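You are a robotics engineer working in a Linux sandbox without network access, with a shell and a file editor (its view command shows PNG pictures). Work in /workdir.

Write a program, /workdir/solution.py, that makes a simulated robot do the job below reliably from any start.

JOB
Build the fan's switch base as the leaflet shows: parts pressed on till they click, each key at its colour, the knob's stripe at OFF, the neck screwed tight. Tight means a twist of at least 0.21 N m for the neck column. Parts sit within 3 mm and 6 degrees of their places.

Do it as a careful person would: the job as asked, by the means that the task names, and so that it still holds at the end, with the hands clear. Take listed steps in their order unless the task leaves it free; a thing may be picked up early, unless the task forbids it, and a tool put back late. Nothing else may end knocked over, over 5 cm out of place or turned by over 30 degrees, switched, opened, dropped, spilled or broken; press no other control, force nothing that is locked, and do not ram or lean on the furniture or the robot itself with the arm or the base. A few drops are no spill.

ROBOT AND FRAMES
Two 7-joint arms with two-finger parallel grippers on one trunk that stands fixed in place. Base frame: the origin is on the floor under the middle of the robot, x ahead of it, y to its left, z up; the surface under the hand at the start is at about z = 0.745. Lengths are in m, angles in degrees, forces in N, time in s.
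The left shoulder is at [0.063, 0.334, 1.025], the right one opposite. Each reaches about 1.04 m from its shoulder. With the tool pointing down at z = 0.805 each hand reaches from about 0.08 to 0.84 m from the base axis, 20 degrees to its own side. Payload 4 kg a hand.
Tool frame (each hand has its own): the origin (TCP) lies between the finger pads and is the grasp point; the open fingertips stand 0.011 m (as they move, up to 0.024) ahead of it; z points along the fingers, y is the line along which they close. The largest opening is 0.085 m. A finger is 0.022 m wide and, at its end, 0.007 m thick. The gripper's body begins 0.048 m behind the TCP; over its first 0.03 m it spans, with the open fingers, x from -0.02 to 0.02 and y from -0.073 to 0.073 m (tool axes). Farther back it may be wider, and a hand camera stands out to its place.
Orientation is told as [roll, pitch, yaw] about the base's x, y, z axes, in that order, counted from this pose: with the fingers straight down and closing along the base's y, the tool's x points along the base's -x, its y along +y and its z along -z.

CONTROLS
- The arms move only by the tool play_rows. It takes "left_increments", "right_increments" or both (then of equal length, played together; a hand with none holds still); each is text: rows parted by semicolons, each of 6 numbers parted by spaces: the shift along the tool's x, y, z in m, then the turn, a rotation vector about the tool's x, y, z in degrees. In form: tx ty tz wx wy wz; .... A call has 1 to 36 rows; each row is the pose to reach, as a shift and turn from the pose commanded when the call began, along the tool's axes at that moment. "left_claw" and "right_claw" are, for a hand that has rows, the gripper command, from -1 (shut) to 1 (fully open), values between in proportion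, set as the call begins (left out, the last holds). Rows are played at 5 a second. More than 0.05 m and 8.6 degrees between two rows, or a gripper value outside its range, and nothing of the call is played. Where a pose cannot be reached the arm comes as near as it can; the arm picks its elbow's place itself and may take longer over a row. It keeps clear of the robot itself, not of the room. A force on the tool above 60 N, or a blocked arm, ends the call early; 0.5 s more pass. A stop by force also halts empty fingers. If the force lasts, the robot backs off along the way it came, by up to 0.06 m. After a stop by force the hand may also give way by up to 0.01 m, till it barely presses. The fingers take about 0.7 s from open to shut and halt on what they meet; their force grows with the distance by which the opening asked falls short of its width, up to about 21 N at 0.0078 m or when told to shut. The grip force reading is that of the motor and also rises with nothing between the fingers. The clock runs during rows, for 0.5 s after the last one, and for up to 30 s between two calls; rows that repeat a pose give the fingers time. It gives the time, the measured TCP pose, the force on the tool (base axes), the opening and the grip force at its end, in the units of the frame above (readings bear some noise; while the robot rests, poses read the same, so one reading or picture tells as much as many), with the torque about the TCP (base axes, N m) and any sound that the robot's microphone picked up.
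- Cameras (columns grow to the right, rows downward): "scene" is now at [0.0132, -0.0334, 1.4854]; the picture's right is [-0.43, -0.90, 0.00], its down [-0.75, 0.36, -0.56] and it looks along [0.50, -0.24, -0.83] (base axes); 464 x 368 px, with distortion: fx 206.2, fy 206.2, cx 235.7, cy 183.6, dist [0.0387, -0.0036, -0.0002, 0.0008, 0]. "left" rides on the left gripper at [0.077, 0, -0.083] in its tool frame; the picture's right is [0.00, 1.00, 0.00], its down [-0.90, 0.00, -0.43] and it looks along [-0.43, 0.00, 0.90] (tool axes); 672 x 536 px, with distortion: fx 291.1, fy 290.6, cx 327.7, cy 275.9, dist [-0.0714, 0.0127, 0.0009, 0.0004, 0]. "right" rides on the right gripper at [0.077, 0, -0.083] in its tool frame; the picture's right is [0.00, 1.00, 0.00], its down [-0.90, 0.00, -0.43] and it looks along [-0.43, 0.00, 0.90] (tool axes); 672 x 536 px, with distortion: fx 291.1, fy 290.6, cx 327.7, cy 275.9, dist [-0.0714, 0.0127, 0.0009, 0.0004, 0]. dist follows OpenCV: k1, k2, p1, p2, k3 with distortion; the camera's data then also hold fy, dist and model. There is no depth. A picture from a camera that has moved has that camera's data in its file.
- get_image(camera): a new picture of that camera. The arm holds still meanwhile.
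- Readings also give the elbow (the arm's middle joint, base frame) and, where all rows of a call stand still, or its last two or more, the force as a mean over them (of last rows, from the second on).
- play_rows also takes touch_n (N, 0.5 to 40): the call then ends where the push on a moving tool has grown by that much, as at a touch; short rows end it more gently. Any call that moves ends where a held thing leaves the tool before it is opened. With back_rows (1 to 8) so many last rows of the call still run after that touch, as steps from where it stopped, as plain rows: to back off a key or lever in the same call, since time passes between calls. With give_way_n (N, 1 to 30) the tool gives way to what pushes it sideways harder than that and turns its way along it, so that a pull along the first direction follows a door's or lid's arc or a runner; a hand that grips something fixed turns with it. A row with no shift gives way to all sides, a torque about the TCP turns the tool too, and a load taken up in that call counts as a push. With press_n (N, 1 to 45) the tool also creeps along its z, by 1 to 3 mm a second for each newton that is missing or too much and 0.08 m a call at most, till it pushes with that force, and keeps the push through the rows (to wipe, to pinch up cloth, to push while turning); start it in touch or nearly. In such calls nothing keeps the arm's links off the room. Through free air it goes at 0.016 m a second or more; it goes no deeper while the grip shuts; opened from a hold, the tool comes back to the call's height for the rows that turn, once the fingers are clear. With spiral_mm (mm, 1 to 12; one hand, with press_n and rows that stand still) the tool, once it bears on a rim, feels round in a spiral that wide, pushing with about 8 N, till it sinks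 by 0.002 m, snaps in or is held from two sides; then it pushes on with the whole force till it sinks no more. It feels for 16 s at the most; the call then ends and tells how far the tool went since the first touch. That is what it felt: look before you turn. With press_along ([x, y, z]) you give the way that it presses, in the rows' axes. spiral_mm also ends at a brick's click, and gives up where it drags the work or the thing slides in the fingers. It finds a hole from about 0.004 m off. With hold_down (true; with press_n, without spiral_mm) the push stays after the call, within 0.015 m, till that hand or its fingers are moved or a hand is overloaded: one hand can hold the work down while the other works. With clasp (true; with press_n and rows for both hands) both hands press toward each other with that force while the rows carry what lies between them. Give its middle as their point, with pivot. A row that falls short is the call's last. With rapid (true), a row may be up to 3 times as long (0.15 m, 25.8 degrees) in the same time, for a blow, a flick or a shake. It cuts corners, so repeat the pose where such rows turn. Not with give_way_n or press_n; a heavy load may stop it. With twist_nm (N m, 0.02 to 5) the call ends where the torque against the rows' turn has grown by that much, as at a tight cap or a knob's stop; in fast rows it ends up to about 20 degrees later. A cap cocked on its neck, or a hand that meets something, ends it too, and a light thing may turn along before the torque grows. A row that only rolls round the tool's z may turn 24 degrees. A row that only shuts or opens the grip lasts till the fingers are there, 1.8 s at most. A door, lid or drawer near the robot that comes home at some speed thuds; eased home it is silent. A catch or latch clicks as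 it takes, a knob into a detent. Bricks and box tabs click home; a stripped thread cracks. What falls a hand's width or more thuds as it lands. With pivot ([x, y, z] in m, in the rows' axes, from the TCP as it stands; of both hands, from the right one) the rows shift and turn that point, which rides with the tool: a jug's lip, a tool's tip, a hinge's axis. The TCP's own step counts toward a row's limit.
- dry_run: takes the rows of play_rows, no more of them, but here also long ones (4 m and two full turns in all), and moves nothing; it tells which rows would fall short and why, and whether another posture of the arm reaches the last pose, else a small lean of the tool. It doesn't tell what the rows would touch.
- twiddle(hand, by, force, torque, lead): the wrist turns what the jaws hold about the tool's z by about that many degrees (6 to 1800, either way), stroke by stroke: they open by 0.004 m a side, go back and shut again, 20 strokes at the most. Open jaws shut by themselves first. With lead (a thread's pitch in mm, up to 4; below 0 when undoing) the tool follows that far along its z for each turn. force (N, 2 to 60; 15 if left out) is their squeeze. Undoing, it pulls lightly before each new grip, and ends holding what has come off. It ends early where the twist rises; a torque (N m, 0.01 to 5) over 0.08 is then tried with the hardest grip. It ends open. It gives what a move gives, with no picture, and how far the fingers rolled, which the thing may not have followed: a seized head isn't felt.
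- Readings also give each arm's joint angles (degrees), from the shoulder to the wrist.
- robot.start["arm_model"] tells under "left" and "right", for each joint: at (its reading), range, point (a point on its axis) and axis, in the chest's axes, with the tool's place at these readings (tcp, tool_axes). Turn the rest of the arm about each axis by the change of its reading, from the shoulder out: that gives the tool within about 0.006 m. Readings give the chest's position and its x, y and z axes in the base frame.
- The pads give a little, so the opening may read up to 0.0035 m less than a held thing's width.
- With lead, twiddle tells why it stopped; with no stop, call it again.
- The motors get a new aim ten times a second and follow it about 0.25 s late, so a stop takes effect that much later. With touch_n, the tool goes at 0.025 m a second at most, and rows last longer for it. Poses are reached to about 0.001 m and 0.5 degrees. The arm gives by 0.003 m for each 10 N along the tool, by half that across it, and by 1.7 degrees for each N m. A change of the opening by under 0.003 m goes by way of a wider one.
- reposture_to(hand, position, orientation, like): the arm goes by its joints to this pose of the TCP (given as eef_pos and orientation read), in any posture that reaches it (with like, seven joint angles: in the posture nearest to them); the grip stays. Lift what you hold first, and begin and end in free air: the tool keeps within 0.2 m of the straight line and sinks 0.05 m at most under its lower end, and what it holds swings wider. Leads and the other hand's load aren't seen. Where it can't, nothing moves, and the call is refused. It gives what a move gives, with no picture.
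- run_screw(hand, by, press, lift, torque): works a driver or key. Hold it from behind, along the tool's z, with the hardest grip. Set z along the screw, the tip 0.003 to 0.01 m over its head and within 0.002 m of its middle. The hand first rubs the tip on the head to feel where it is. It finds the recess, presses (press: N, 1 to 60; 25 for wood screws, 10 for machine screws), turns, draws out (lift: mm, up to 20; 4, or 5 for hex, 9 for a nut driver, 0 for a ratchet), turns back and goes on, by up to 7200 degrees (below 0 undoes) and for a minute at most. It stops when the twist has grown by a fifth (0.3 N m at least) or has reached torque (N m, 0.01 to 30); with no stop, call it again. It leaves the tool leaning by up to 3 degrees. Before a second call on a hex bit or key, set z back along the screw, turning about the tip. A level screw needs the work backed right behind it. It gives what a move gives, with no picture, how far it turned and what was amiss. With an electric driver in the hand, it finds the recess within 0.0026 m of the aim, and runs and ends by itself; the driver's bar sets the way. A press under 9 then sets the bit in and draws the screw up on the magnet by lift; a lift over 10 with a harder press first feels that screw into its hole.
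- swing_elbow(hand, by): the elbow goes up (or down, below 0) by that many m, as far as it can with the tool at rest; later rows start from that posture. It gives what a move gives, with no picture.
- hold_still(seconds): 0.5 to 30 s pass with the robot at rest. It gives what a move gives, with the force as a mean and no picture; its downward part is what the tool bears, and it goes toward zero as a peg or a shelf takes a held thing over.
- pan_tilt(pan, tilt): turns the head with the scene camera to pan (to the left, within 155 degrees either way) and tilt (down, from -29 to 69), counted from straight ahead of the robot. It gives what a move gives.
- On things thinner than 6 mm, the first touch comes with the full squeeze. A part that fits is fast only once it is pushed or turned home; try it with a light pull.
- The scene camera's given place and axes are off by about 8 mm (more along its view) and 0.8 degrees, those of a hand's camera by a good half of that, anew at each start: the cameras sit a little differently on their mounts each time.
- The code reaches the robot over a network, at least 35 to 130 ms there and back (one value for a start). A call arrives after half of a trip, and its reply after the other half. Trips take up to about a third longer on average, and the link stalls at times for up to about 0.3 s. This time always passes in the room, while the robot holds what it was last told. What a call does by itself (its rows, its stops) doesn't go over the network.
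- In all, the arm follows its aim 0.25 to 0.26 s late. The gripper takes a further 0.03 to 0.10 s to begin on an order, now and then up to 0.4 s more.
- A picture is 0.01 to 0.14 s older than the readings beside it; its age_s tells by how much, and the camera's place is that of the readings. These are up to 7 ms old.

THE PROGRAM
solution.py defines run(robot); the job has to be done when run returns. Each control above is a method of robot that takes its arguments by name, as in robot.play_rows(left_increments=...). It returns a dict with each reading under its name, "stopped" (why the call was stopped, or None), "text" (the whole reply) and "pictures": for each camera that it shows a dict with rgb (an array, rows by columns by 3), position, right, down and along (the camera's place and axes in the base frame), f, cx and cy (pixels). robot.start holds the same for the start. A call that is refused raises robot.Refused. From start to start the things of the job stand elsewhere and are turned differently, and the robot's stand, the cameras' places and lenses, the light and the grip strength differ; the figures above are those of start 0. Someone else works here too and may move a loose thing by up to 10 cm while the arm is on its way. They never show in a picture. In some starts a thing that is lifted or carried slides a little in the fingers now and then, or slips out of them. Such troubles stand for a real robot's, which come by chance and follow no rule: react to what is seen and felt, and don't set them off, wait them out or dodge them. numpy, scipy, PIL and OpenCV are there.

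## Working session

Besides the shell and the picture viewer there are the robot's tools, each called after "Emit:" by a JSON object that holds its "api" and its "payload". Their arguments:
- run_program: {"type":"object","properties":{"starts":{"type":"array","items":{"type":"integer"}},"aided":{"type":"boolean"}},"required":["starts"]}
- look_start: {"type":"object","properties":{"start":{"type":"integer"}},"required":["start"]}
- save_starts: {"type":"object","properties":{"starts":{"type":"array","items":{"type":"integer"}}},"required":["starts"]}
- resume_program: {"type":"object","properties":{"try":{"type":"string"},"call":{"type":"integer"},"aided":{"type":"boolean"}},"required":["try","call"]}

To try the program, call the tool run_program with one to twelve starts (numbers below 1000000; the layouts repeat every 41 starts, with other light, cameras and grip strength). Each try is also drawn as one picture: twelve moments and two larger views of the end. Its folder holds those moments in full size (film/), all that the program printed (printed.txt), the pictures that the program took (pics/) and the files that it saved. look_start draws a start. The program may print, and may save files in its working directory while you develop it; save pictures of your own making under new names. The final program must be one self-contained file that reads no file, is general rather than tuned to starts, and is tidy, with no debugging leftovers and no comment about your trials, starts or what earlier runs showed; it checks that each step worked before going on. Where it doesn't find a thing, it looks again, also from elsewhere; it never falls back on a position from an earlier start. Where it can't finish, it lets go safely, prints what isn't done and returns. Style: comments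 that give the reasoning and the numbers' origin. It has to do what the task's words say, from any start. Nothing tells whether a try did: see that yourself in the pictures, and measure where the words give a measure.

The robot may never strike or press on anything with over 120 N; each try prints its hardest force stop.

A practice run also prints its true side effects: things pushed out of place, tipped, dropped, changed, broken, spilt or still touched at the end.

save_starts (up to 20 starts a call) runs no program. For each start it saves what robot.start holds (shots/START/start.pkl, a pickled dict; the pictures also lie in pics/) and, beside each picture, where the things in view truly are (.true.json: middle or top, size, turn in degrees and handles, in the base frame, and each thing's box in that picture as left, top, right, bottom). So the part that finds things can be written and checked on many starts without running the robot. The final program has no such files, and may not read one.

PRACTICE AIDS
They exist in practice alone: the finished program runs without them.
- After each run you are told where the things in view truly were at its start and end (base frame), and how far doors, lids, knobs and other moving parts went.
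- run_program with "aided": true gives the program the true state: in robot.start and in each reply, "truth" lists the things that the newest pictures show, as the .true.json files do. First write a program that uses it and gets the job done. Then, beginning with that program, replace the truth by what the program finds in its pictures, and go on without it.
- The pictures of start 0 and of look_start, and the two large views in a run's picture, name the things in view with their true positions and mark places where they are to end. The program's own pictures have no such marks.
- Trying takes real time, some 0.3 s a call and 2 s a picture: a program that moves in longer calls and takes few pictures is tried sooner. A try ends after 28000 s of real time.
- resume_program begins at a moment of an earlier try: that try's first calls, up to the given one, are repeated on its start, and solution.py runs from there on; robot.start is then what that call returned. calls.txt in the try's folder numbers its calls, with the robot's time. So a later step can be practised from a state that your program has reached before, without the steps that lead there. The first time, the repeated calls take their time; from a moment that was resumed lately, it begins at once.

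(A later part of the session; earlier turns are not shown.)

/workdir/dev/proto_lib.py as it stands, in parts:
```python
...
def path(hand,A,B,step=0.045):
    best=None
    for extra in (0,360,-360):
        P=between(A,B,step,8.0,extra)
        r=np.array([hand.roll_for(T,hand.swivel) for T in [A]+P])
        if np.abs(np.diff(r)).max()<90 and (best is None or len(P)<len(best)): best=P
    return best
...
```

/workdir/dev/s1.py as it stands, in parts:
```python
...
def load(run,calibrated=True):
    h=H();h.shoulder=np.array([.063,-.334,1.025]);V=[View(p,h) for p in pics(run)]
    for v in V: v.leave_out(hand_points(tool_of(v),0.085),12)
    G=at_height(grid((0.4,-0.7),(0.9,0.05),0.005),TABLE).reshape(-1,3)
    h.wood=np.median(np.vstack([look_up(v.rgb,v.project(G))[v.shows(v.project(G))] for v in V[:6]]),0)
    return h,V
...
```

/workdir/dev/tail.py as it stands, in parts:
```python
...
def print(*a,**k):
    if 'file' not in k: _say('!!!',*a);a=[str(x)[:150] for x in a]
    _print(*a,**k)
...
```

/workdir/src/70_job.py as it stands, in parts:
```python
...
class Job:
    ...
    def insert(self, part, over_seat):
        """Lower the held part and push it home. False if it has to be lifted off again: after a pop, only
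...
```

```bash
cd /workdir; f=runs/032_start57/steps.txt; n=$(grep -n "out of reach" $f | head -1 | cut -d: -f1); sed -n "$((n-14)),$((n+8))p" $f | grep -v "picture" | cut -c1-190; echo; n=$(grep -n "=== knob" $f | head -1 | cut -d: -f1); sed -n "$n,$((n+36))p" $f | grep -v "picture" | cut -c1-190
```

```text
 21    35  -- take
 22    63   play_ x14 {'claw': 1.0} p=[776.1  64.8 803.9] F=[ 0.3 -0.6  0.5] w=84.7 q6,7=47,-62 sw=-26 rk=0.26  
 23    63     search weight n=1 w=0.012 -> 0.90 at [862.8  34.  754.7] yaw 130.7 tilt 0 | ERR [ 0.8 -0.  -1.3] dyaw 0.7 true tilt 0
 23    63    spot weight same=True at [862.3  33.9 755.8] yaw 130.6 tilt 0 | ERR [ 0.3 -0.1 -0.2] dyaw 0.6 true tilt 0
 23    63    grasp UP w=36 open=52 lean=30 skew=0 cost=6.8 tip=[ 0.  -4.2  7.7] room=5.1
 24    69   play_ x25 {'claw': 0.22352941176470598} p=[857.6  27.4 804.2] F=[ 0.6 -0.3  0.2] w=52.3 q6,7=58,-152 sw=-23 rk=0.26  
 25    69     search weight n=2 w=0.012 -> 0.93 at [862.   34.2 756.1] yaw 130.3 tilt 1 | ERR [-0.   0.2  0.1] dyaw 0.3 true tilt 0
 25    69    spot weight same=True at [862.   34.2 755.9] yaw 130.4 tilt 0 | ERR [ 0.   0.2 -0.1] dyaw 0.4 true tilt 0
 26    71   play_ x8 {'touch_n': 4} p=[857.4  28.5 771.5] F=[ 0.1 -0.7  0.2] w=52.3 q6,7=55,-150 sw=-23 rk=0.26  
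 27    73   play_ x1 {'claw': -1.0} p=[857.   29.5 772. ] F=[-0.9  0.7 -0.2] w=36.1 q6,7=55,-150 sw=-22 rk=0.26  
 29    75   play_ x4  p=[854.7  27.8 787.3] F=[-1.5 -0.1 -3. ] w=36.1 q6,7=58,-152 sw=-23 rk=0.26  
 29    75 !!! weight: the arm did not get where it should (out of reach)
 29    75  -- back_off
 30    77   play_ x5  p=[858.1  31.  851.8] F=[-1.8  0.4  3.3] w=36.0 q6,7=63,-154 sw=-22 rk=0.26  
 30    77  -- put_down
 31    78   play_ x36  p=[856.9  27.7 837.5] F=[ 0.5  0.2 -0.3] w=0.0 q6,7=62,-154 sw=-22 rk=0.26 stopped in row 2 (right hand): the held thing left the tool; the commanded pose is now the m
 31    78  -- take
 32    82   play_ x15 {'claw': 1.0} p=[794.6  62.9 896.2] F=[ 0.9  0.3 -0.2] w=85.1 q6,7=51,-78 sw=-17 rk=0.26  
 34    85   play_ x7 {'claw': 1.0} p=[774.1  62.8 869.1] F=[0.  0.2 0.3] w=85.1 q6,7=52,-62 sw=-23 rk=0.26  

311   683 === knob
311   683  -- take
312   685   play_ x5 {'claw': 1.0} p=[ 538.4 -207.7  845.3] F=[-0.2 -0.1  0.1] w=84.8 q6,7=27,54 sw=6 rk=0.26  
313   685     search knob n=1 w=0.012 -> 0.88 at [ 560.3 -147.6  762.7] yaw -14.2 tilt 0 | ERR [0.3 0.4 0.7] dyaw -1.2 true tilt 0
313   685    spot knob same=True at [ 560.4 -147.6  762.3] yaw -14.0 tilt 0 | ERR [0.4 0.4 0.3] dyaw -1.0 true tilt 0
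313   685    grasp SEAT w=32 open=48 lean=0 skew=0 cost=0.5 tip=[0. 0. 3.] room=22.3
314   688   play_ x4 {'claw': 0.12941176470588234} p=[ 558.8 -146.8  812. ] F=[ 0.8 -0.1  0. ] w=48.0 q6,7=51,64 sw=13 rk=0.26  
315   688     search knob n=2 w=0.012 -> 0.89 at [ 560.2 -147.7  762.3] yaw -14.5 tilt 1 | ERR [0.2 0.3 0.3] dyaw -1.5 true tilt 0
315   688    spot knob same=True at [ 560.3 -147.7  762.3] yaw -14.3 tilt 0 | ERR [0.3 0.3 0.3] dyaw -1.3 true tilt 0
316   690   play_ x8 {'touch_n': 4} p=[ 560.6 -147.6  780.1] F=[ 0.5 -0.4  0.9] w=48.0 q6,7=47,62 sw=13 rk=0.26  
317   692   play_ x1 {'claw': -1.0} p=[ 560.6 -147.6  780.8] F=[-0.3  0.1 -0.9] w=31.6 q6,7=47,62 sw=13 rk=0.26  
319   693   play_ x4  p=[ 559.9 -147.8  805.8] F=[ 1.1 -0.2 -0.2] w=31.6 q6,7=50,63 sw=13 rk=0.26  
319   693  -- seat
320   698   play_ x18  p=[ 634.2 -336.6  866.2] F=[ 0.7  0.5 -0.2] w=31.6 q6,7=62,20 sw=1 rk=0.26  
321   700   play_ x9 {'touch_n': 3} p=[ 634.  -336.4  841.8] F=[0.1 0.4 0.1] w=31.6 q6,7=58,20 sw=1 rk=0.26  
322   700    hold ok=True n=81 moved [-1.4 -0.   0. ] [-0. -2.  0.] at [ 632.  -337.2  823.2] yaw -90.0 tilt 2 | ERR [-2.  -0.2 -2.8] dyaw -4.0 true tilt 0
322   700    foot share 0.47 at [ 614.  -280.7  821.5] yaw -90.0 tilt 0 | ERR [ 1.  -0.7  0. ] dyaw -0.0 true tilt 0 (7.1s)
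323   710   play_ x24 {'touch_n': 3.5} p=[ 635.9 -336.7  830.9] F=[-0.4  0.4  1.1] w=31.6 q6,7=54,21 sw=1 rk=0.26 TOUCH row 12 
324   712   play_ x18 {'touch_n': 3.5} p=[ 636.4 -336.6  830.9] F=[-0.5  0.1  1.3] w=31.6 q6,7=55,21 sw=1 rk=0.26 TOUCH row 7  
325   716   play_ x20 {'touch_n': 3.5} p=[ 632.5 -336.4  820.7] F=[-1.8 -1.   0.3] w=31.6 q6,7=53,21 sw=1 rk=0.26 TOUCH row 17 {'heard': 'snap'}
325   716    peck True off [-2.9 -0.2 -1.2]
325   716    push 1 sprung False
325   716  -- finish
326   717   play_ x1 {'claw': 0.07294117647058829} p=[ 634.5 -336.1  820.5] F=[ 0.   0.3 -0.3] w=45.3 q6,7=52,21 sw=1 rk=0.26  
327   719   play_ x4  p=[ 632.4 -336.3  849.7] F=[-1.   0.2  0.7] w=45.3 q6,7=56,21 sw=1 rk=0.26  
328   719    foot share 0.48 at [ 614.1 -280.1  821.5] yaw -90.1 tilt 0 | ERR [ 1.1 -0.1  0. ] dyaw -0.1 true tilt 0 (8.0s)
328   719    edges 0.75 colours 0.55
328   719    inspect ok apart 1.5 at [ 632.8 -336.1  803.3] yaw -88.6 tilt 0 | ERR [-0.2 -0.1 -1.7] dyaw -2.6 true tilt 0 (8.4s)
328   719 === lens
328   719  -- take
329   730   play_ x9 {'claw': 1.0} p=[ 367.  -406.1  838.7] F=[-0.5  0.9  0.4] w=85.3 q6,7=32,41 sw=2 rk=0.23  
```

```bash
cd /workdir; f=runs/032_start69/steps.txt; n=$(grep -n "fingers met" $f | head -1 | cut -d: -f1); sed -n "$((n-12)),$((n+14))p" $f | grep -v "picture" | cut -c1-190; echo; n=$(grep -n "=== knob" $f | head -1 | cut -d: -f1); sed -n "$n,$((n+36))p" $f | grep -v "picture" | cut -c1-190
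```

```text
118   231 === timer
118   231  -- take
119   235   play_ x13 {'claw': 1.0} p=[669.2 126.5 858. ] F=[ 0.  -0.3  0.3] w=85.0 q6,7=74,-125 sw=-24 rk=0.26  
120   235     search timer n=1 w=0.012 -> 0.87 at [687.7  69.3 774.9] yaw 18.8 tilt 1 | ERR [-0.3  0.3  0.9] dyaw -0.2 true tilt 0
120   235    spot timer same=True at [687.8  69.4 774.3] yaw 18.9 tilt 0 | ERR [-0.2  0.4  0.3] dyaw -0.1 true tilt 0
120   235    grasp UP w=40 open=56 lean=8 skew=0 cost=6.0 tip=[-0.   0.   3.4] room=30.0
121   240   play_ x16 {'claw': 0.3176470588235294} p=[685.5  72.2 830.4] F=[0.5 2.  0.7] w=55.9 q6,7=74,-13 sw=-4 rk=0.26  
122   240     search timer n=2 w=0.012 -> 0.80 at [687.7  69.2 774.9] yaw 18.8 tilt 0 | ERR [-0.3  0.2  0.9] dyaw -0.2 true tilt 0
122   240    spot timer same=True at [687.7  69.2 774.3] yaw 18.8 tilt 0 | ERR [-0.3  0.2  0.3] dyaw -0.2 true tilt 0
123   244   play_ x14 {'touch_n': 4} p=[681.4  66.9 777.4] F=[ 0.9 -0.5 -0.2] w=55.9 q6,7=67,-13 sw=-4 rk=0.26  
123   244 !!! timer: the fingers met something on their way down
123   244  -- back_off
124   245   play_ x5  p=[682.5  68.4 818.8] F=[-1.   0.1 -0.6] w=55.9 q6,7=72,-13 sw=-4 rk=0.26  
124   245  -- take
125   247   play_ x4 {'claw': 1.0} p=[618.1  29.3 842.9] F=[0.2 0.4 0.1] w=84.7 q6,7=44,-2 sw=-1 rk=0.26  
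126   247     search timer n=1 w=0.012 -> 0.91 at [688.1  69.2 774.6] yaw 18.9 tilt 0 | ERR [0.1 0.2 0.6] dyaw -0.1 true tilt 0
126   247    spot timer same=True at [688.2  69.3 774.3] yaw 18.8 tilt 0 | ERR [0.2 0.3 0.3] dyaw -0.2 true tilt 0
126   247    grasp UP w=40 open=56 lean=8 skew=0 cost=5.7 tip=[-0.   0.   3.4] room=30.0
127   249   play_ x4 {'claw': 0.3176470588235294} p=[686.4  68.1 826.2] F=[-1.  -0.9  0. ] w=56.0 q6,7=73,-13 sw=-4 rk=0.26  
128   249     search timer n=2 w=0.012 -> 0.79 at [687.9  69.2 775.4] yaw 18.8 tilt 1 | ERR [-0.1  0.2  1.4] dyaw -0.2 true tilt 0
128   249    spot timer same=True at [688.   69.2 774.3] yaw 18.9 tilt 0 | ERR [-0.   0.2  0.3] dyaw -0.1 true tilt 0
129   253   play_ x13 {'touch_n': 4} p=[684.4  66.6 780.1] F=[1.  0.8 0. ] w=56.0 q6,7=67,-13 sw=-4 rk=0.26  
130   254   play_ x1 {'claw': -1.0} p=[684.8  66.9 780.9] F=[ 0.1 -0.7  0.4] w=40.0 q6,7=67,-13 sw=-4 rk=0.26  

321   712 === knob
321   712  -- take
322   715   play_ x9 {'claw': 1.0} p=[510.9 -71.1 824. ] F=[-0.2 -1.4 -0.1] w=85.3 q6,7=28,60 sw=12 rk=0.26  
323   715     search knob n=1 w=0.012 -> 0.89 at [519.7   7.6 754.4] yaw 93.4 tilt 1 | ERR [-0.3  0.6  1.4] dyaw -0.6 true tilt 0
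323   715    spot knob same=True at [519.7   7.7 753.3] yaw 94.2 tilt 0 | ERR [-0.3  0.7  0.3] dyaw 0.2 true tilt 0
323   715    grasp SEAT w=32 open=48 lean=0 skew=0 cost=0.7 tip=[0. 0. 3.] room=30.0
324   718   play_ x7 {'claw': 0.12941176470588234} p=[518.9   6.7 804. ] F=[0.3 0.7 0. ] w=48.4 q6,7=55,72 sw=15 rk=0.26  
325   718     search knob n=2 w=0.012 -> 0.91 at [519.7   7.7 753.7] yaw 93.9 tilt 1 | ERR [-0.3  0.7  0.7] dyaw -0.1 true tilt 0
325   718    spot knob same=True at [519.8   7.7 753.3] yaw 94.8 tilt 0 | ERR [-0.2  0.7  0.3] dyaw 0.8 true tilt 0
326   720   play_ x8 {'touch_n': 4} p=[519.9   8.2 771.4] F=[ 0.8  0.4 -0.3] w=48.4 q6,7=52,72 sw=15 rk=0.26  
327   722   play_ x1 {'claw': -1.0} p=[520.    8.3 771.8] F=[-0.2  0.3 -0.4] w=31.7 q6,7=52,72 sw=15 rk=0.26  
329   723   play_ x4  p=[519.    8.2 796.6] F=[-0.1 -0.8  0.2] w=31.7 q6,7=54,72 sw=15 rk=0.26  
329   723  -- seat
330   730   play_ x29  p=[ 730.2 -337.2  866.7] F=[ 0.9 -0.5  0.5] w=31.7 q6,7=80,-54 sw=-19 rk=0.26  
331   732   play_ x9 {'touch_n': 3} p=[ 730.6 -337.1  842.5] F=[-0.9  0.8  0. ] w=31.7 q6,7=77,-54 sw=-19 rk=0.26  
332   732    hold ok=True n=88 moved [-1.6  0.   0. ] [0. 2. 0.] at [ 730.  -335.9  823.9] yaw -89.4 tilt 2 | ERR [ 0.   1.1 -1.1] dyaw -3.4 true tilt 1
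332   732    foot share 0.74 at [ 711.  -280.5  821.5] yaw -89.4 tilt 0 | ERR [-0.   0.5  0. ] dyaw 0.6 true tilt 0
333   738   play_ x24 {'touch_n': 3.5} p=[ 732.5 -338.1  821.5] F=[-0.2  0.3  0.2] w=31.7 q6,7=77,-53 sw=-18 rk=0.26 TOUCH row 22 {'heard': 'snap'}
333   738    peck True off [-0.  -0.  -0.3]
333   738    push 1 sprung False
333   738  -- finish
334   739   play_ x1 {'claw': 0.07529411764705873} p=[ 732.5 -338.2  821.5] F=[-0.1 -0.3 -0.4] w=45.6 q6,7=77,-53 sw=-18 rk=0.26  
335   740   play_ x4  p=[ 731.8 -337.   852.1] F=[ 0.1 -0.8 -1. ] w=45.9 q6,7=81,-54 sw=-18 rk=0.26  
336   740    foot share 0.70 at [ 710.9 -280.5  821.5] yaw -89.4 tilt 0 | ERR [-0.1  0.5  0. ] dyaw 0.6 true tilt 0
336   740    edges 0.77 colours 0.64
336   740    inspect ok apart 1.6 at [ 731.3 -336.7  803.3] yaw -85.3 tilt 0 | ERR [-0.7  0.3 -0.7] dyaw 0.7 true tilt 1
336   740 === lens
336   740  -- take
337   746   play_ x15 {'claw': 1.0} p=[ 477.6 -194.8  826.9] F=[ 0.3  0.1 -0.5] w=85.6 q6,7=18,-62 sw=-11 rk=0.26  
338   746     search lens n=1 w=0.012 -> 0.79 at [ 529.4 -247.6  752.9] yaw 121.4 tilt 90 | ERR [-0.6 -0.6  0.9] dyaw 0.0 true tilt 0
338   746    spot lens same=False at [ 529.3 -247.6  753. ] yaw 121.8 tilt 90 | ERR [-0.7 -0.6  1. ] dyaw -0.0 true tilt 0
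```

```bash
cd /workdir/dev; cat truth.py | head -60; cat > k1.py <<'E'
import sys,pickle,glob,numpy as np
sys.path.insert(0,'/workdir/dev')
def log(run):
    f=open(f'/workdir/runs/{run}/log.pkl','rb');L=[]
    while True:
        try:L.append(pickle.load(f))
        except EOFError:return L
for run in sys.argv[1:]:
    L=log(run);R={}
    print(run)
    for i,(n,k,r,t) in enumerate(L):
        R.update({a:b for a,b in r.items() if a.startswith('right')})
        if n=='get_image' and 'truth' in r:
            for t in r['truth']:
                if t['name']=='timer knob':
                    d=np.array(t['centre'])-R['right_eef_pos']
                    if np.linalg.norm(d)<0.07: print(' ',i,'w',R['right_width'],'knob yaw',t['yaw'],'tool yaw',R['right_orientation'][2],'diff',round((t['yaw']-R['right_orientation'][2])%360,1),'d',(d*1000).round(1),'tilt',t['tilt'])
E
python k1.py 032_start51 032_start55 032_start57 032_start61 032_start69 030_start46 030_start52 030_start71; grep -n "KNOB" ../src/20_models.py
```

```text
import json,glob,pickle,numpy as np
def things(s):
    out={}
    for c in ('scene','right','left'):
        for t in json.load(open(f'/workdir/shots/{s}/pics/000_{c}.true.json'))['things']:
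            out[(t['name'],tuple(t['centre']))]=t
    return list(out.values())
def start(s): return pickle.load(open(f'/workdir/shots/{s}/start.pkl','rb'))
import cv2
def project(pic,P):
    P=np.asarray(P,float).reshape(-1,3)-pic['position']
    x=P@pic['right'];y=P@pic['down'];z=P@pic['along'];x=x/z;y=y/z
    k1,k2,p1,p2,k3=pic['dist'];r=x*x+y*y;g=1+k1*r+k2*r*r+k3*r**3
    return np.c_[pic['cx']+pic['f']*(x*g+2*p1*x*y+p2*(r+2*x*x)),pic['cy']+pic['fy']*(y*g+p1*(r+2*y*y)+2*p2*x*y)]
def ortho(pic,x0,x1,y0,y1,z,res):
    xs=np.arange(x1,x0,-res);ys=np.arange(y1,y0,-res)
    X,Y=np.meshgrid(xs,ys,indexing='ij')
    uv=project(pic,np.c_[X.ravel(),Y.ravel(),np.full(X.size,z)]).reshape(X.shape+(2,)).astype(np.float32)
    return cv2.remap(pic['rgb'][...,::-1].copy(),uv[...,0],uv[...,1],cv2.INTER_CUBIC)
def log(run):
    out=[]
    with open(f'/workdir/runs/{run}/log.pkl','rb') as f:
        while True:
            try: out.append(pickle.load(f))
            except EOFError: return out
def pics(run,cam='right'):
    return [r['pictures'][cam] for n,k,r,t in log(run) if n=='get_image' and cam in r['pictures']]
def crops(P,c,rad,size=300,maxd=0.2,n=8):
    out=[]
    for i,p in enumerate(P):
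        d=(np.array(c)-p['position']);z=d@p['along']
        if z<0.05 or np.linalg.norm(d)>maxd: continue
        u=project(p,c)[0];r=rad*p['f']/z
        if not(r<u[0]<672-r and r<u[1]<345-r*0.5): continue
        k=size/(2*r);M=np.array([[-k,0,size/2+k*u[0]],[0,-k,size/2+k*u[1]]])
        a=cv2.warpAffine(p['rgb'][...,::-1].copy(),M,(size,size),flags=cv2.INTER_LANCZOS4)
        cv2.putText(a,str(i),(3,15),0,0.5,(0,0,255),1);out.append((np.linalg.norm(d),a))
    out.sort(key=lambda x:x[0]);out=[a for _,a in out[:n]]
    return out+[np.zeros((size,size,3),np.uint8)]*(n-len(out))
032_start51
  267 w 0.048 knob yaw 76.0 tool yaw 67.0 diff 9.0 d [  0.4   0.4 -49. ] tilt 0
  270 w 0.0316 knob yaw 77.0 tool yaw 67.0 diff 10.0 d [ -0.2  -0.1 -17.1] tilt 0
  274 w 0.0316 knob yaw -89.0 tool yaw -98.7 diff 9.7 d [ -0.2   0.  -17.7] tilt 0
  278 w 0.0453 knob yaw -89.0 tool yaw -98.7 diff 9.7 d [  1.5  -1.9 -48.1] tilt 0
032_start55
  259 w 0.0484 knob yaw -128.0 tool yaw 61.7 diff 170.3 d [ -1.2  -0.1 -48.5] tilt 0
  262 w 0.0316 knob yaw -128.0 tool yaw 62.3 diff 169.7 d [  0.4   0.4 -18.3] tilt 0
  266 w 0.0316 knob yaw -90.0 tool yaw 100.2 diff 169.8 d [  0.    0.  -19.1] tilt 0
  270 w 0.0454 knob yaw -91.0 tool yaw 99.6 diff 169.4 d [  0.   -0.4 -49.5] tilt 0
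032_start57
  315 w 0.048 knob yaw -13.0 tool yaw -84.1 diff 71.1 d [  1.2  -1.2 -50. ] tilt 0
  318 w 0.0316 knob yaw -13.0 tool yaw -84.6 diff 71.6 d [  0.4  -0.4 -17.8] tilt 0
  322 w 0.0316 knob yaw -86.0 tool yaw -160.2 diff 74.2 d [  0.   -0.6 -15.8] tilt 0
  328 w 0.0453 knob yaw -86.0 tool yaw -160.2 diff 74.2 d [  0.6   0.3 -44.7] tilt 0
032_start61
  175 w 0.0379 knob yaw -113.0 tool yaw -115.6 diff 2.6 d [ 30.3  38.2 -34.3] tilt 0
  187 w 0.038 knob yaw -113.0 tool yaw -104.8 diff 351.8 d [ 51.8   8.5 -39.1] tilt 0
  355 w 0.0483 knob yaw -113.0 tool yaw -174.4 diff 61.4 d [  0.   -0.5 -48.2] tilt 0
  358 w 0.0322 knob yaw -113.0 tool yaw -175.6 diff 62.6 d [  0.4   0.2 -17.5] tilt 0
  362 w 0.0322 knob yaw -89.0 tool yaw -151.5 diff 62.5 d [  0.6   0.4 -18.7] tilt 0
  366 w 0.0471 knob yaw -89.0 tool yaw -151.5 diff 62.5 d [ -1.    0.1 -47.8] tilt 0
032_start69
  325 w 0.0484 knob yaw 94.0 tool yaw -59.3 diff 153.3 d [  1.1   0.3 -51. ] tilt 0
  328 w 0.0317 knob yaw 95.0 tool yaw -58.9 diff 153.9 d [  0.   -0.3 -17.8] tilt 0
  332 w 0.0317 knob yaw -86.0 tool yaw 116.8 diff 157.2 d [ -0.6   0.1 -17.5] tilt 1
  336 w 0.0459 knob yaw -86.0 tool yaw 116.9 diff 157.1 d [  0.2   0.  -48.1] tilt 1
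030_start46
  262 w 0.048 knob yaw -66.0 tool yaw 79.8 diff 214.2 d [  0.4   0.3 -49.9] tilt 0
  265 w 0.0321 knob yaw -66.0 tool yaw 80.8 diff 213.2 d [ -0.4   0.3 -18. ] tilt 0
  269 w 0.0321 knob yaw -91.0 tool yaw 55.0 diff 214.0 d [  0.1   0.1 -18.5] tilt 0
  275 w 0.0456 knob yaw -91.0 tool yaw 55.4 diff 213.6 d [  0.4   0.6 -47.4] tilt 0
030_start52
  277 w 0.0486 knob yaw -73.0 tool yaw 78.9 diff 208.1 d [  1.   -1.  -50.1] tilt 0
  280 w 0.032 knob yaw -73.0 tool yaw 78.4 diff 208.6 d [ -0.1   0.1 -17. ] tilt 0
  283 w 0.032 knob yaw -90.0 tool yaw 62.1 diff 207.9 d [  0.6   0.4 -17.2] tilt 0
  287 w 0.0459 knob yaw -90.0 tool yaw 62.2 diff 207.8 d [  0.5  -1.1 -49.1] tilt 0
030_start71
  258 w 0.0484 knob yaw -118.0 tool yaw -80.2 diff 322.2 d [  0.    0.  -49.3] tilt 0
  261 w 0.0314 knob yaw -118.0 tool yaw -80.3 diff 322.3 d [ -0.1   0.5 -18.1] tilt 0
  264 w 0.0314 knob yaw -90.0 tool yaw -52.3 diff 322.3 d [ -0.6   1.  -18.7] tilt 0
  268 w 0.046 knob yaw -89.0 tool yaw -51.8 diff 322.8 d [  0.   -0.3 -50. ] tilt 0
64:KNOB = Shape([cone(16, 16, 0, 8, "dark", rims=None), cone(15.7, 15.2, 8, 16.5, "dark", rims=None)],
```

```bash
cd /workdir; cat src/20_models.py src/30_view.py; ls runs/032_start57/pics | tail -12
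```

```text
# ----------------------------------------------------------------------------------------------
# The things of the job. Sizes (mm) are measured on the parts. Each part's frame has its origin in
# the middle of its underside and, once it is fitted, the foot's axes: x to the right, y to the back.
# ----------------------------------------------------------------------------------------------
TABLE = 0.745
BOARD_THICKNESS = 0.009
OPEN = 0.085

# Colours are told apart relative to the bench's wood, which takes out the camera's gain and cast.
# Ranges of three logarithmic measures: lightness, red over green, green over blue (see View.hues).
TINTS = {"wood": ((-0.6, 9), (-0.07, 0.08), (-0.07, 0.18)),
         "white": ((-0.6, 9), (-0.22, 0.05), (-0.4, -0.07)),
         "shade": ((-9, -0.3), (-0.12, 0.09), (-0.15, 0.2)),
         "dark": ((-9, -0.45), (-0.24, 0.02), (-0.42, -0.08)),
         "grey": ((-9, 9), (-0.25, 0.06), (-0.38, -0.05)),
         "brown": ((-9, -0.4), (0.05, 0.33), (-0.25, 0.25)),
         "teal": ((-9, 9), (-9, -0.23), (-0.36, 0.01)),
         "green": ((-9, 9), (-9, -0.25), (0.01, 9)),
         "blue": ((-9, 9), (-9, -0.1), (-9, -0.38)),
         "red": ((-9, 9), (0.33, 9), (-9, 0.15)),
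         "orange": ((-0.6, 9), (0.17, 9), (0.06, 9)),
         "yellow": ((-9, 9), (-0.12, 0.22), (0.28, 9))}


def nest(x, y, half_x, half_y, return_length):
    """Two U-shaped ribs on the foot's floor that take a part's ends."""
    ribs = []
    for s in (-1, 1):
        ribs.append(box(*sorted((x + s * half_x, x + s * (half_x + 2.5))), y - half_y - 2.5, y + half_y + 2.5, 10, 16, "teal"))
        for t in (-1, 1):
            ribs.append(box(*sorted((x + s * half_x, x + s * (half_x - return_length))),
                            *sorted((y + t * half_y, y + t * (half_y + 2.5))), 10, 16, "teal"))
    return ribs


def foot_shape():
    solids = [box(-82.2, 82.2, -72.2, 72.2, 0, 10, "teal")]
    for s in (-1, 1):       # a wall with a lip on top of it, on each of the four sides
        solids += [box(*sorted((s * 82.2, s * 85)), -69, 69, 0, 35.8, "teal"), box(*sorted((s * 85, s * 88.5)), -71, 71, 0, 29.5, "teal"),
                   box(-79, 79, *sorted((s * 72.2, s * 75)), 0, 35.8, "teal"), box(-81, 81, *sorted((s * 75, s * 78.5)), 0, 29.5, "teal")]
    solids += nest(0, -2, 18.8, 7.3, 6.5) + nest(0, -42, 59, 11, 29) + nest(52, 20, 24.6, 20.7, 10)
    solids += [cone(3.3, 3.3, 10, 29, "teal", (-46, y)) for y in (4, 48)]
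    return Shape(solids + [cone(9, 9, 10, 36, "teal", (0, 40)), cone(4.2, 4.2, 36, 62, "grey", (0, 40))], spacing=3)


KEY_PLACES = (-43.5, -14.5, 14.5, 43.5)
COLOUR_MARK_Y = -66.5
FOOT = foot_shape()
BOARD = Shape([box(-360, 360, -140, 140, 0, 9, "wood")], spacing=8)
WEIGHT = Shape([box(-17.9, 17.9, -34.9, 34.9, 0, 21.7, "dark")], [Mark(circle(4.4, 0, y, 12), 21.7) for y in (-22, 22)])
CAPACITOR = Shape([box(-18, 18, -6.5, 6.5, 0, 18.7, "dark")] + [box(x - 2, x + 2, -0.5, 0.5, 18.7, 24) for x in (-13, 13)])
BLOCK = Shape([box(-58, 58, -10, 10, 0, 18, "brown")] + [box(x - 7, x + 7, -7.5, 1.5, 18, 34, "grey") for x in KEY_PLACES]
              + [box(x - 4.8, x + 4.8, -5.3, -0.7, 34, 41, "grey") for x in KEY_PLACES])
TIMER = Shape([box(-24, 24, -20, 20, 0, 21, "white"), cone(4.4, 4.4, 21, 30, "grey", (4, 0)), cone(3, 3, 30, 40.5, "grey", (4, 0))],
              [Mark(rectangle(-22, -9.5, -17.6, 17.6), 21, "orange")])
PANEL = Shape([box(-88.4, 88.4, -78.3, 78.3, 0, 8.8, "white", radius=8), cone(19, 19, 8.8, 21, "white", (0, 40)),
               cone(3.8, 3.8, 8.8, 15, "dark", (-52, 20))],
              [Mark(rectangle(-52.7, 52.7, -51, -39), 8.8, "dark"), Mark(circle(5.8, 56, 20, 16), 8.8), Mark(circle(5.9, 0, 40, 16), 21)]
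              + [Mark(rectangle(x - 11.6, x + 11.6, COLOUR_MARK_Y - 4.1, COLOUR_MARK_Y + 4.1), 8.8) for x in KEY_PLACES], spacing=3)
NECK = Shape([cone(16, 16, 0, 12, "teal", rims=None), cone(15, 13.1, 12, 68, "teal", rims=None),
              cone(13.1, 9, 68, 72, "teal", rims=None), cone(6.7, 6.7, 72, 84, "grey")])
KNOB = Shape([cone(16, 16, 0, 8, "dark", rims=None), cone(15.7, 15.2, 8, 16.5, "dark", rims=None)],
             [Mark(rectangle(-1.35, 1.35, 1.8, 14.3), 16.5, "white")])
LENS = Shape([cone(8, 8, 0, 11, "orange", rims=None), cone(8, 6.5, 11, 13.6, "orange", rims=None),
              cone(6.5, 3, 13.6, 15, "orange", rims=None)])
KEYS = {colour: Shape([box(-11.3, 11.3, -13.8, 13.8, 0, 12.5, colour, radius=1.5, rims=None),
                       Solid(rectangle(-11.3, 11.3, -13.8, 13.8, 1.5), rectangle(-10.2, 10.2, -12.7, 12.7, 0.5), 12.5, 14, colour, None)])
        for colour in ("red", "white", "yellow", "blue")}
LEAFLET = Shape([Solid(rectangle(-210, 210, -3, 4), rectangle(-210, 210, 127, 134), 0, 265, "white"),   # the sheet leans on its stand
                 box(-210, 210, 4, 190, 0, 3, "white")], spacing=6)
FOOT_HULL = Shape([box(-88.5, 88.5, -78.5, 78.5, 0, 29.5, "teal", radius=8), box(-85, 85, -75, 75, 29.5, 35.8, "teal", radius=5)], spacing=4)


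def fingertip(opening):
    """How far the fingertips stand ahead of the TCP: each finger swings on a link 57 mm long."""
    return np.sqrt(0.05715 ** 2 - (opening / 2 - 0.0049) ** 2) - 0.032


@functools.lru_cache(maxsize=None)
def gripper(opening_mm):
    """The hand in tool axes as (fingers, links, body): lists of solids. Only the side with y > 0 is
    modelled in full; points are mirrored onto it."""
    t, h = fingertip(opening_mm * MM) / MM, opening_mm / 2
    knuckle = max(h + 32, 64 + h / 5)
    fingers = [box(-11, 11, h, h + 7, t - 39, t),
               Solid(rectangle(-8, 8, h + 4, h + 30), rectangle(-8, 8, h + 4, h + 12.2), t - 47, t - 7)]
    links = [Solid(rectangle(-20, 20, 0, h + 14), rectangle(-20, 20, max(h - 4, 0), h + 14), t - 60, t - 38.5),
             Solid(rectangle(-14, 14, 0, knuckle), rectangle(-14, 14, h, h + 32), t - 80, t - 47), box(-20, 20, 0, knuckle, -100, t - 80)]
    body = [box(-20, 20, 0, 42, -78, -48), box(-45, 45, 0, 45, -330, -78), box(-57, 101, 0, 24, -120, -81), box(-45, 87, 0, 46, -165, -120)]
    return fingers, links, body
# ----------------------------------------------------------------------------------------------
# Pictures, and fitting models to their edges
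# ----------------------------------------------------------------------------------------------
BORDER = 24         # px added round a picture, since taking out the lens's barrel widens it
MOUNT_DOUBT = (5, 5, 8, 0.6, 0.6, 0.6)      # mm and degrees by which a hand camera may sit off its told place


class View:
    """One picture, redrawn as a pinhole camera would have taken it."""

    def __init__(self, picture, hand):
        self.hand = hand
        self.f, self.centre = picture["f"], np.array([picture["cx"], picture["cy"]]) + BORDER
        height, width = picture["rgb"].shape[:2]
        lens = np.array([[picture["f"], 0, picture["cx"]], [0, picture.get("fy", self.f), picture["cy"]], [0, 0, 1]])
        plain = np.array([[self.f, 0, self.centre[0]], [0, self.f, self.centre[1]], [0, 0, 1]])
        u, v = cv2.initUndistortRectifyMap(lens, np.array(picture.get("dist", [0] * 5), float), None, plain,
                                           (width + 2 * BORDER, height + 2 * BORDER), cv2.CV_32FC1)
        self.rgb = cv2.remap(np.ascontiguousarray(picture["rgb"]), u, v, cv2.INTER_CUBIC, borderMode=cv2.BORDER_REPLICATE)
        self.framed = (u > 2) & (v > 2) & (u < width - 3) & (v < height - 3)
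        self.framed[[0, -1]] = self.framed[:, [0, -1]] = False
        self.free = self.past_fingers = self.framed     # where neither the hand nor its load is in the way; where the hand is not
        self.tints = {}
        axes = np.c_[picture["right"], picture["down"], picture["along"]]
        self.told = pose(picture["position"], Rotation.from_matrix(axes).as_matrix())

    def tone(self):
        """Colours on a root scale, on which steps in dark and in light places weigh alike."""
        return cv2.GaussianBlur(np.sqrt(self.rgb.astype(np.float32) + 4) * 16, (0, 0), 0.7)

    @property
    def hues(self):
        """Lightness and two colour ratios, relative to the wood. Upright faces are darker and, lit
        from the bench, yellower than level ones; the last term takes that out of the lightness."""
        logs = np.log(cv2.GaussianBlur(self.rgb.astype(np.float32), (0, 0), 0.6) + 10) - np.log(self.hand.wood + 10, dtype=np.float32)
        red, green, blue = cv2.split(logs)
        return (red + green + blue) / 3 + 1.7 * (green - blue), red - green, green - blue

    def tint(self, name):
        """How well each pixel has this tint, 0 to 255."""
        if not self.tints:
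            hues = self.hues
            for key, ranges in TINTS.items():
                depth = [np.minimum(h - lo, hi - h) / soft for h, (lo, hi), soft in zip(hues, ranges, (0.3, 0.08, 0.08))]
                self.tints[key] = (255 * np.clip(0.5 + functools.reduce(np.minimum, depth), 0, 1)).astype(np.uint8)
        return self.tints[name]

    @property
    def pose(self):
        return self.told @ self.hand.mount_error

    def outline(self, corners, pad, into, value=1):
        """Paint the hull of these points, `pad` px wider, into a mask. What lies behind the camera
        is cut off along the lines between the points."""
        q = apply(inv(self.pose), corners)
        front, behind = q[q[:, 2] > 0.01], q[q[:, 2] <= 0.01]
        if len(front):
            cuts = front[:, None] + (behind - front[:, None]) * ((0.01 - front[:, None, 2:]) / (behind[:, 2:] - front[:, None, 2:]))
            q = np.vstack([front, cuts.reshape(-1, 3)])
            hull = cv2.convexHull(np.round(self.centre + self.f * q[:, :2] / q[:, 2:]).astype(np.int32))
            cv2.fillPoly(into, [hull], value)
            cv2.polylines(into, [hull], True, value, 2 * pad + 1)

    def leave_out(self, point_sets, pad):
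        mask = np.zeros(self.free.shape, np.uint8)
        for corners in point_sets:
            self.outline(corners, pad, mask)
        self.free = self.free & (mask == 0)

    def with_load(self):
        """The same picture for a look at what the hand holds."""
        view = copy.copy(self)
        view.free = self.past_fingers
        return view

    def project(self, points):
        q = apply(inv(self.pose), points)
        return self.centre + self.f * q[..., :2] / np.maximum(q[..., 2:], 0.005)

    def rays(self, pixels):
        q = (np.asarray(pixels, float) - self.centre) / self.f
        return np.concatenate([q, np.ones_like(q[..., :1])], -1) @ self.pose[:3, :3].T

    def on_level(self, pixels, z):
        ray, eye = self.rays(pixels), self.pose[:3, 3]
        return eye + ray * ((z - eye[2]) / np.minimum(ray[..., 2:], -1e-3))

    def shows(self, pixels):
        return look_up(self.free, pixels)


def look_up(image, pixels):
    """The nearest pixels' values; beyond the image those of its border."""
    u = np.clip(pixels[..., 0] + 0.5, 0, image.shape[1] - 1).astype(int)
    return image[np.clip(pixels[..., 1] + 0.5, 0, image.shape[0] - 1).astype(int), u]


def sample(image, pixels):
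    pixels = pixels.astype(np.float32)
    return cv2.remap(image, pixels[..., 0], pixels[..., 1], cv2.INTER_LINEAR, borderMode=cv2.BORDER_REPLICATE)


def colour_step(view, pairs):
    """How much the colour differs between two tables of points."""
    one, other = (sample(view.tone, view.project(points)) for points in pairs)
    return np.linalg.norm(one - other, axis=2)


def match_edges(view, shape, T, reach, others=(), tint=None):
    """For each edge sample of the model that shows, look `reach` px across the edge for the best
    colour step. Gives the samples' indices and places, the rate at which a sample moves across
    its edge (px for each m), the step's distance (px) and its strength (0 to 1). With a `tint`
    only the model's outline is matched, to where that tint ends: coarser, but it cannot be led
    astray by a neighbouring edge."""
    camera = view.pose
    index, outline = shape.visible(apply(inv(T), camera[:3, 3]))
    index = index[outline] if tint else index
    points = apply(T, shape.points[index])
    keep = view.shows(view.project(points))
    for other, at in others:
        keep &= ~other.blocks(apply(inv(at), points), apply(inv(at), camera[:3, 3]))
    index, points = index[keep], points[keep]
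    if not len(index):
        return index, points, points, np.zeros(0), np.zeros(0)
    q, pixel = apply(inv(camera), points), view.project(points)
    along = unit(view.project(points + 0.1 * MM * shape.tangents[index] @ T[:3, :3].T) - pixel)
    across = np.c_[-along[:, 1], along[:, 0]]
    steps = np.arange(-np.ceil(reach) - 1.5, np.ceil(reach) + 1.6, 0.5)
    line = pixel[:, None] + steps[:, None] * across[:, None]
    image = view.tint(tint) if tint else view.tone
    colours = np.mean([np.atleast_3d(sample(image, line + k * along[:, None])) for k in (-1.2, 0, 1.2)], 0) * (0.15 if tint else 1)
    slope = np.linalg.norm(colours[:, 2:] - colours[:, :-2], axis=2)
    left, mid, right, steps = slope[:, :-2], slope[:, 1:-1], slope[:, 2:], steps[2:-2]
    strength = mid ** 2 / (mid ** 2 + 6.0 ** 2)             # grain alone makes steps of about 2
    merit = np.sqrt(mid) * strength * np.exp(-(steps / reach) ** 2) * (mid >= left) * (mid > right)
    at = np.arange(len(index)), merit.argmax(1)
    offset = steps[at[1]] + 0.25 * np.clip((left - right)[at] / np.minimum((left - 2 * mid + right)[at], -1e-6), -1, 1)
    rate = np.c_[across, -(across * q[:, :2]).sum(1) / q[:, 2]] * (view.f / q[:, 2:])
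    return index, points, rate @ camera[:3, :3].T, offset, strength[at] * (merit[at] > 0)


def nudged(T, step, about):
    return shifted(turned(T, cv2.Rodrigues(step[3:6])[0], about), step[:3])




def fit(shape, T, views, reaches, doubt, others=(), axes=np.eye(3), tint=None, calibrate=None):
    """Move a model till its edges lie on the pictures' edges, looking less far (`reaches`, px) in
    each round. `doubt` is how far (3 x mm, 3 x degrees, along `axes`) the first guess may be off.
    Given a hand to `calibrate`, the seat of its camera is fitted as well. Gives the pose and the
    share of the edge samples that found an edge."""
    first, frame = T, np.kron(np.eye(2), axes)
    scale = np.r_[[MM] * 3, [np.radians(1)] * 3]
    prior = 1 / (np.r_[np.maximum(doubt, 1e-3), MOUNT_DOUBT if calibrate else [1e-3] * 6] * np.tile(scale, 2)) ** 2
    for reach in reaches:
        middle, mount = apply(T, shape.middle), calibrate.mount_error if calibrate else np.eye(4)
        gone = np.r_[frame.T @ np.r_[middle - apply(first, shape.middle), rotvec(T[:3, :3] @ first[:3, :3].T)],
                     mount[:3, 3], rotvec(mount[:3, :3])]
        A, b, found = np.diag(prior), -prior * gone, [np.zeros(0)]
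        for view in views:
            _, points, rate, offset, strength = match_edges(view, shape, T, reach, others, tint)
            own_rate, own_points = rate @ view.pose[:3, :3], apply(inv(view.pose), points)
            J = np.c_[np.c_[rate, np.cross(points - middle, rate)] @ frame, -own_rate, -np.cross(own_points, own_rate)]
            weight = strength / (1 + (offset / (0.25 * reach + 0.1)) ** 2)
            A, b = A + J.T @ (J * weight[:, None]), b + J.T @ (weight * offset)
            found.append(strength / (1 + offset ** 4))
        step = 1.2 * np.linalg.solve(A, b)          # reweighting makes a plain step fall short
        T = nudged(T, frame @ step[:6], middle)
        if calibrate:
            calibrate.mount_error = mount @ nudged(np.eye(4), step[6:], np.zeros(3))
    found = np.concatenate(found)
    return T, found.sum() / max(len(found), 20)
364_right.json
364_right.png
370_right.json
370_right.png
373_right.json
373_right.png
375_right.json
375_right.png
378_right.json
378_right.png
382_right.json
382_right.png
```

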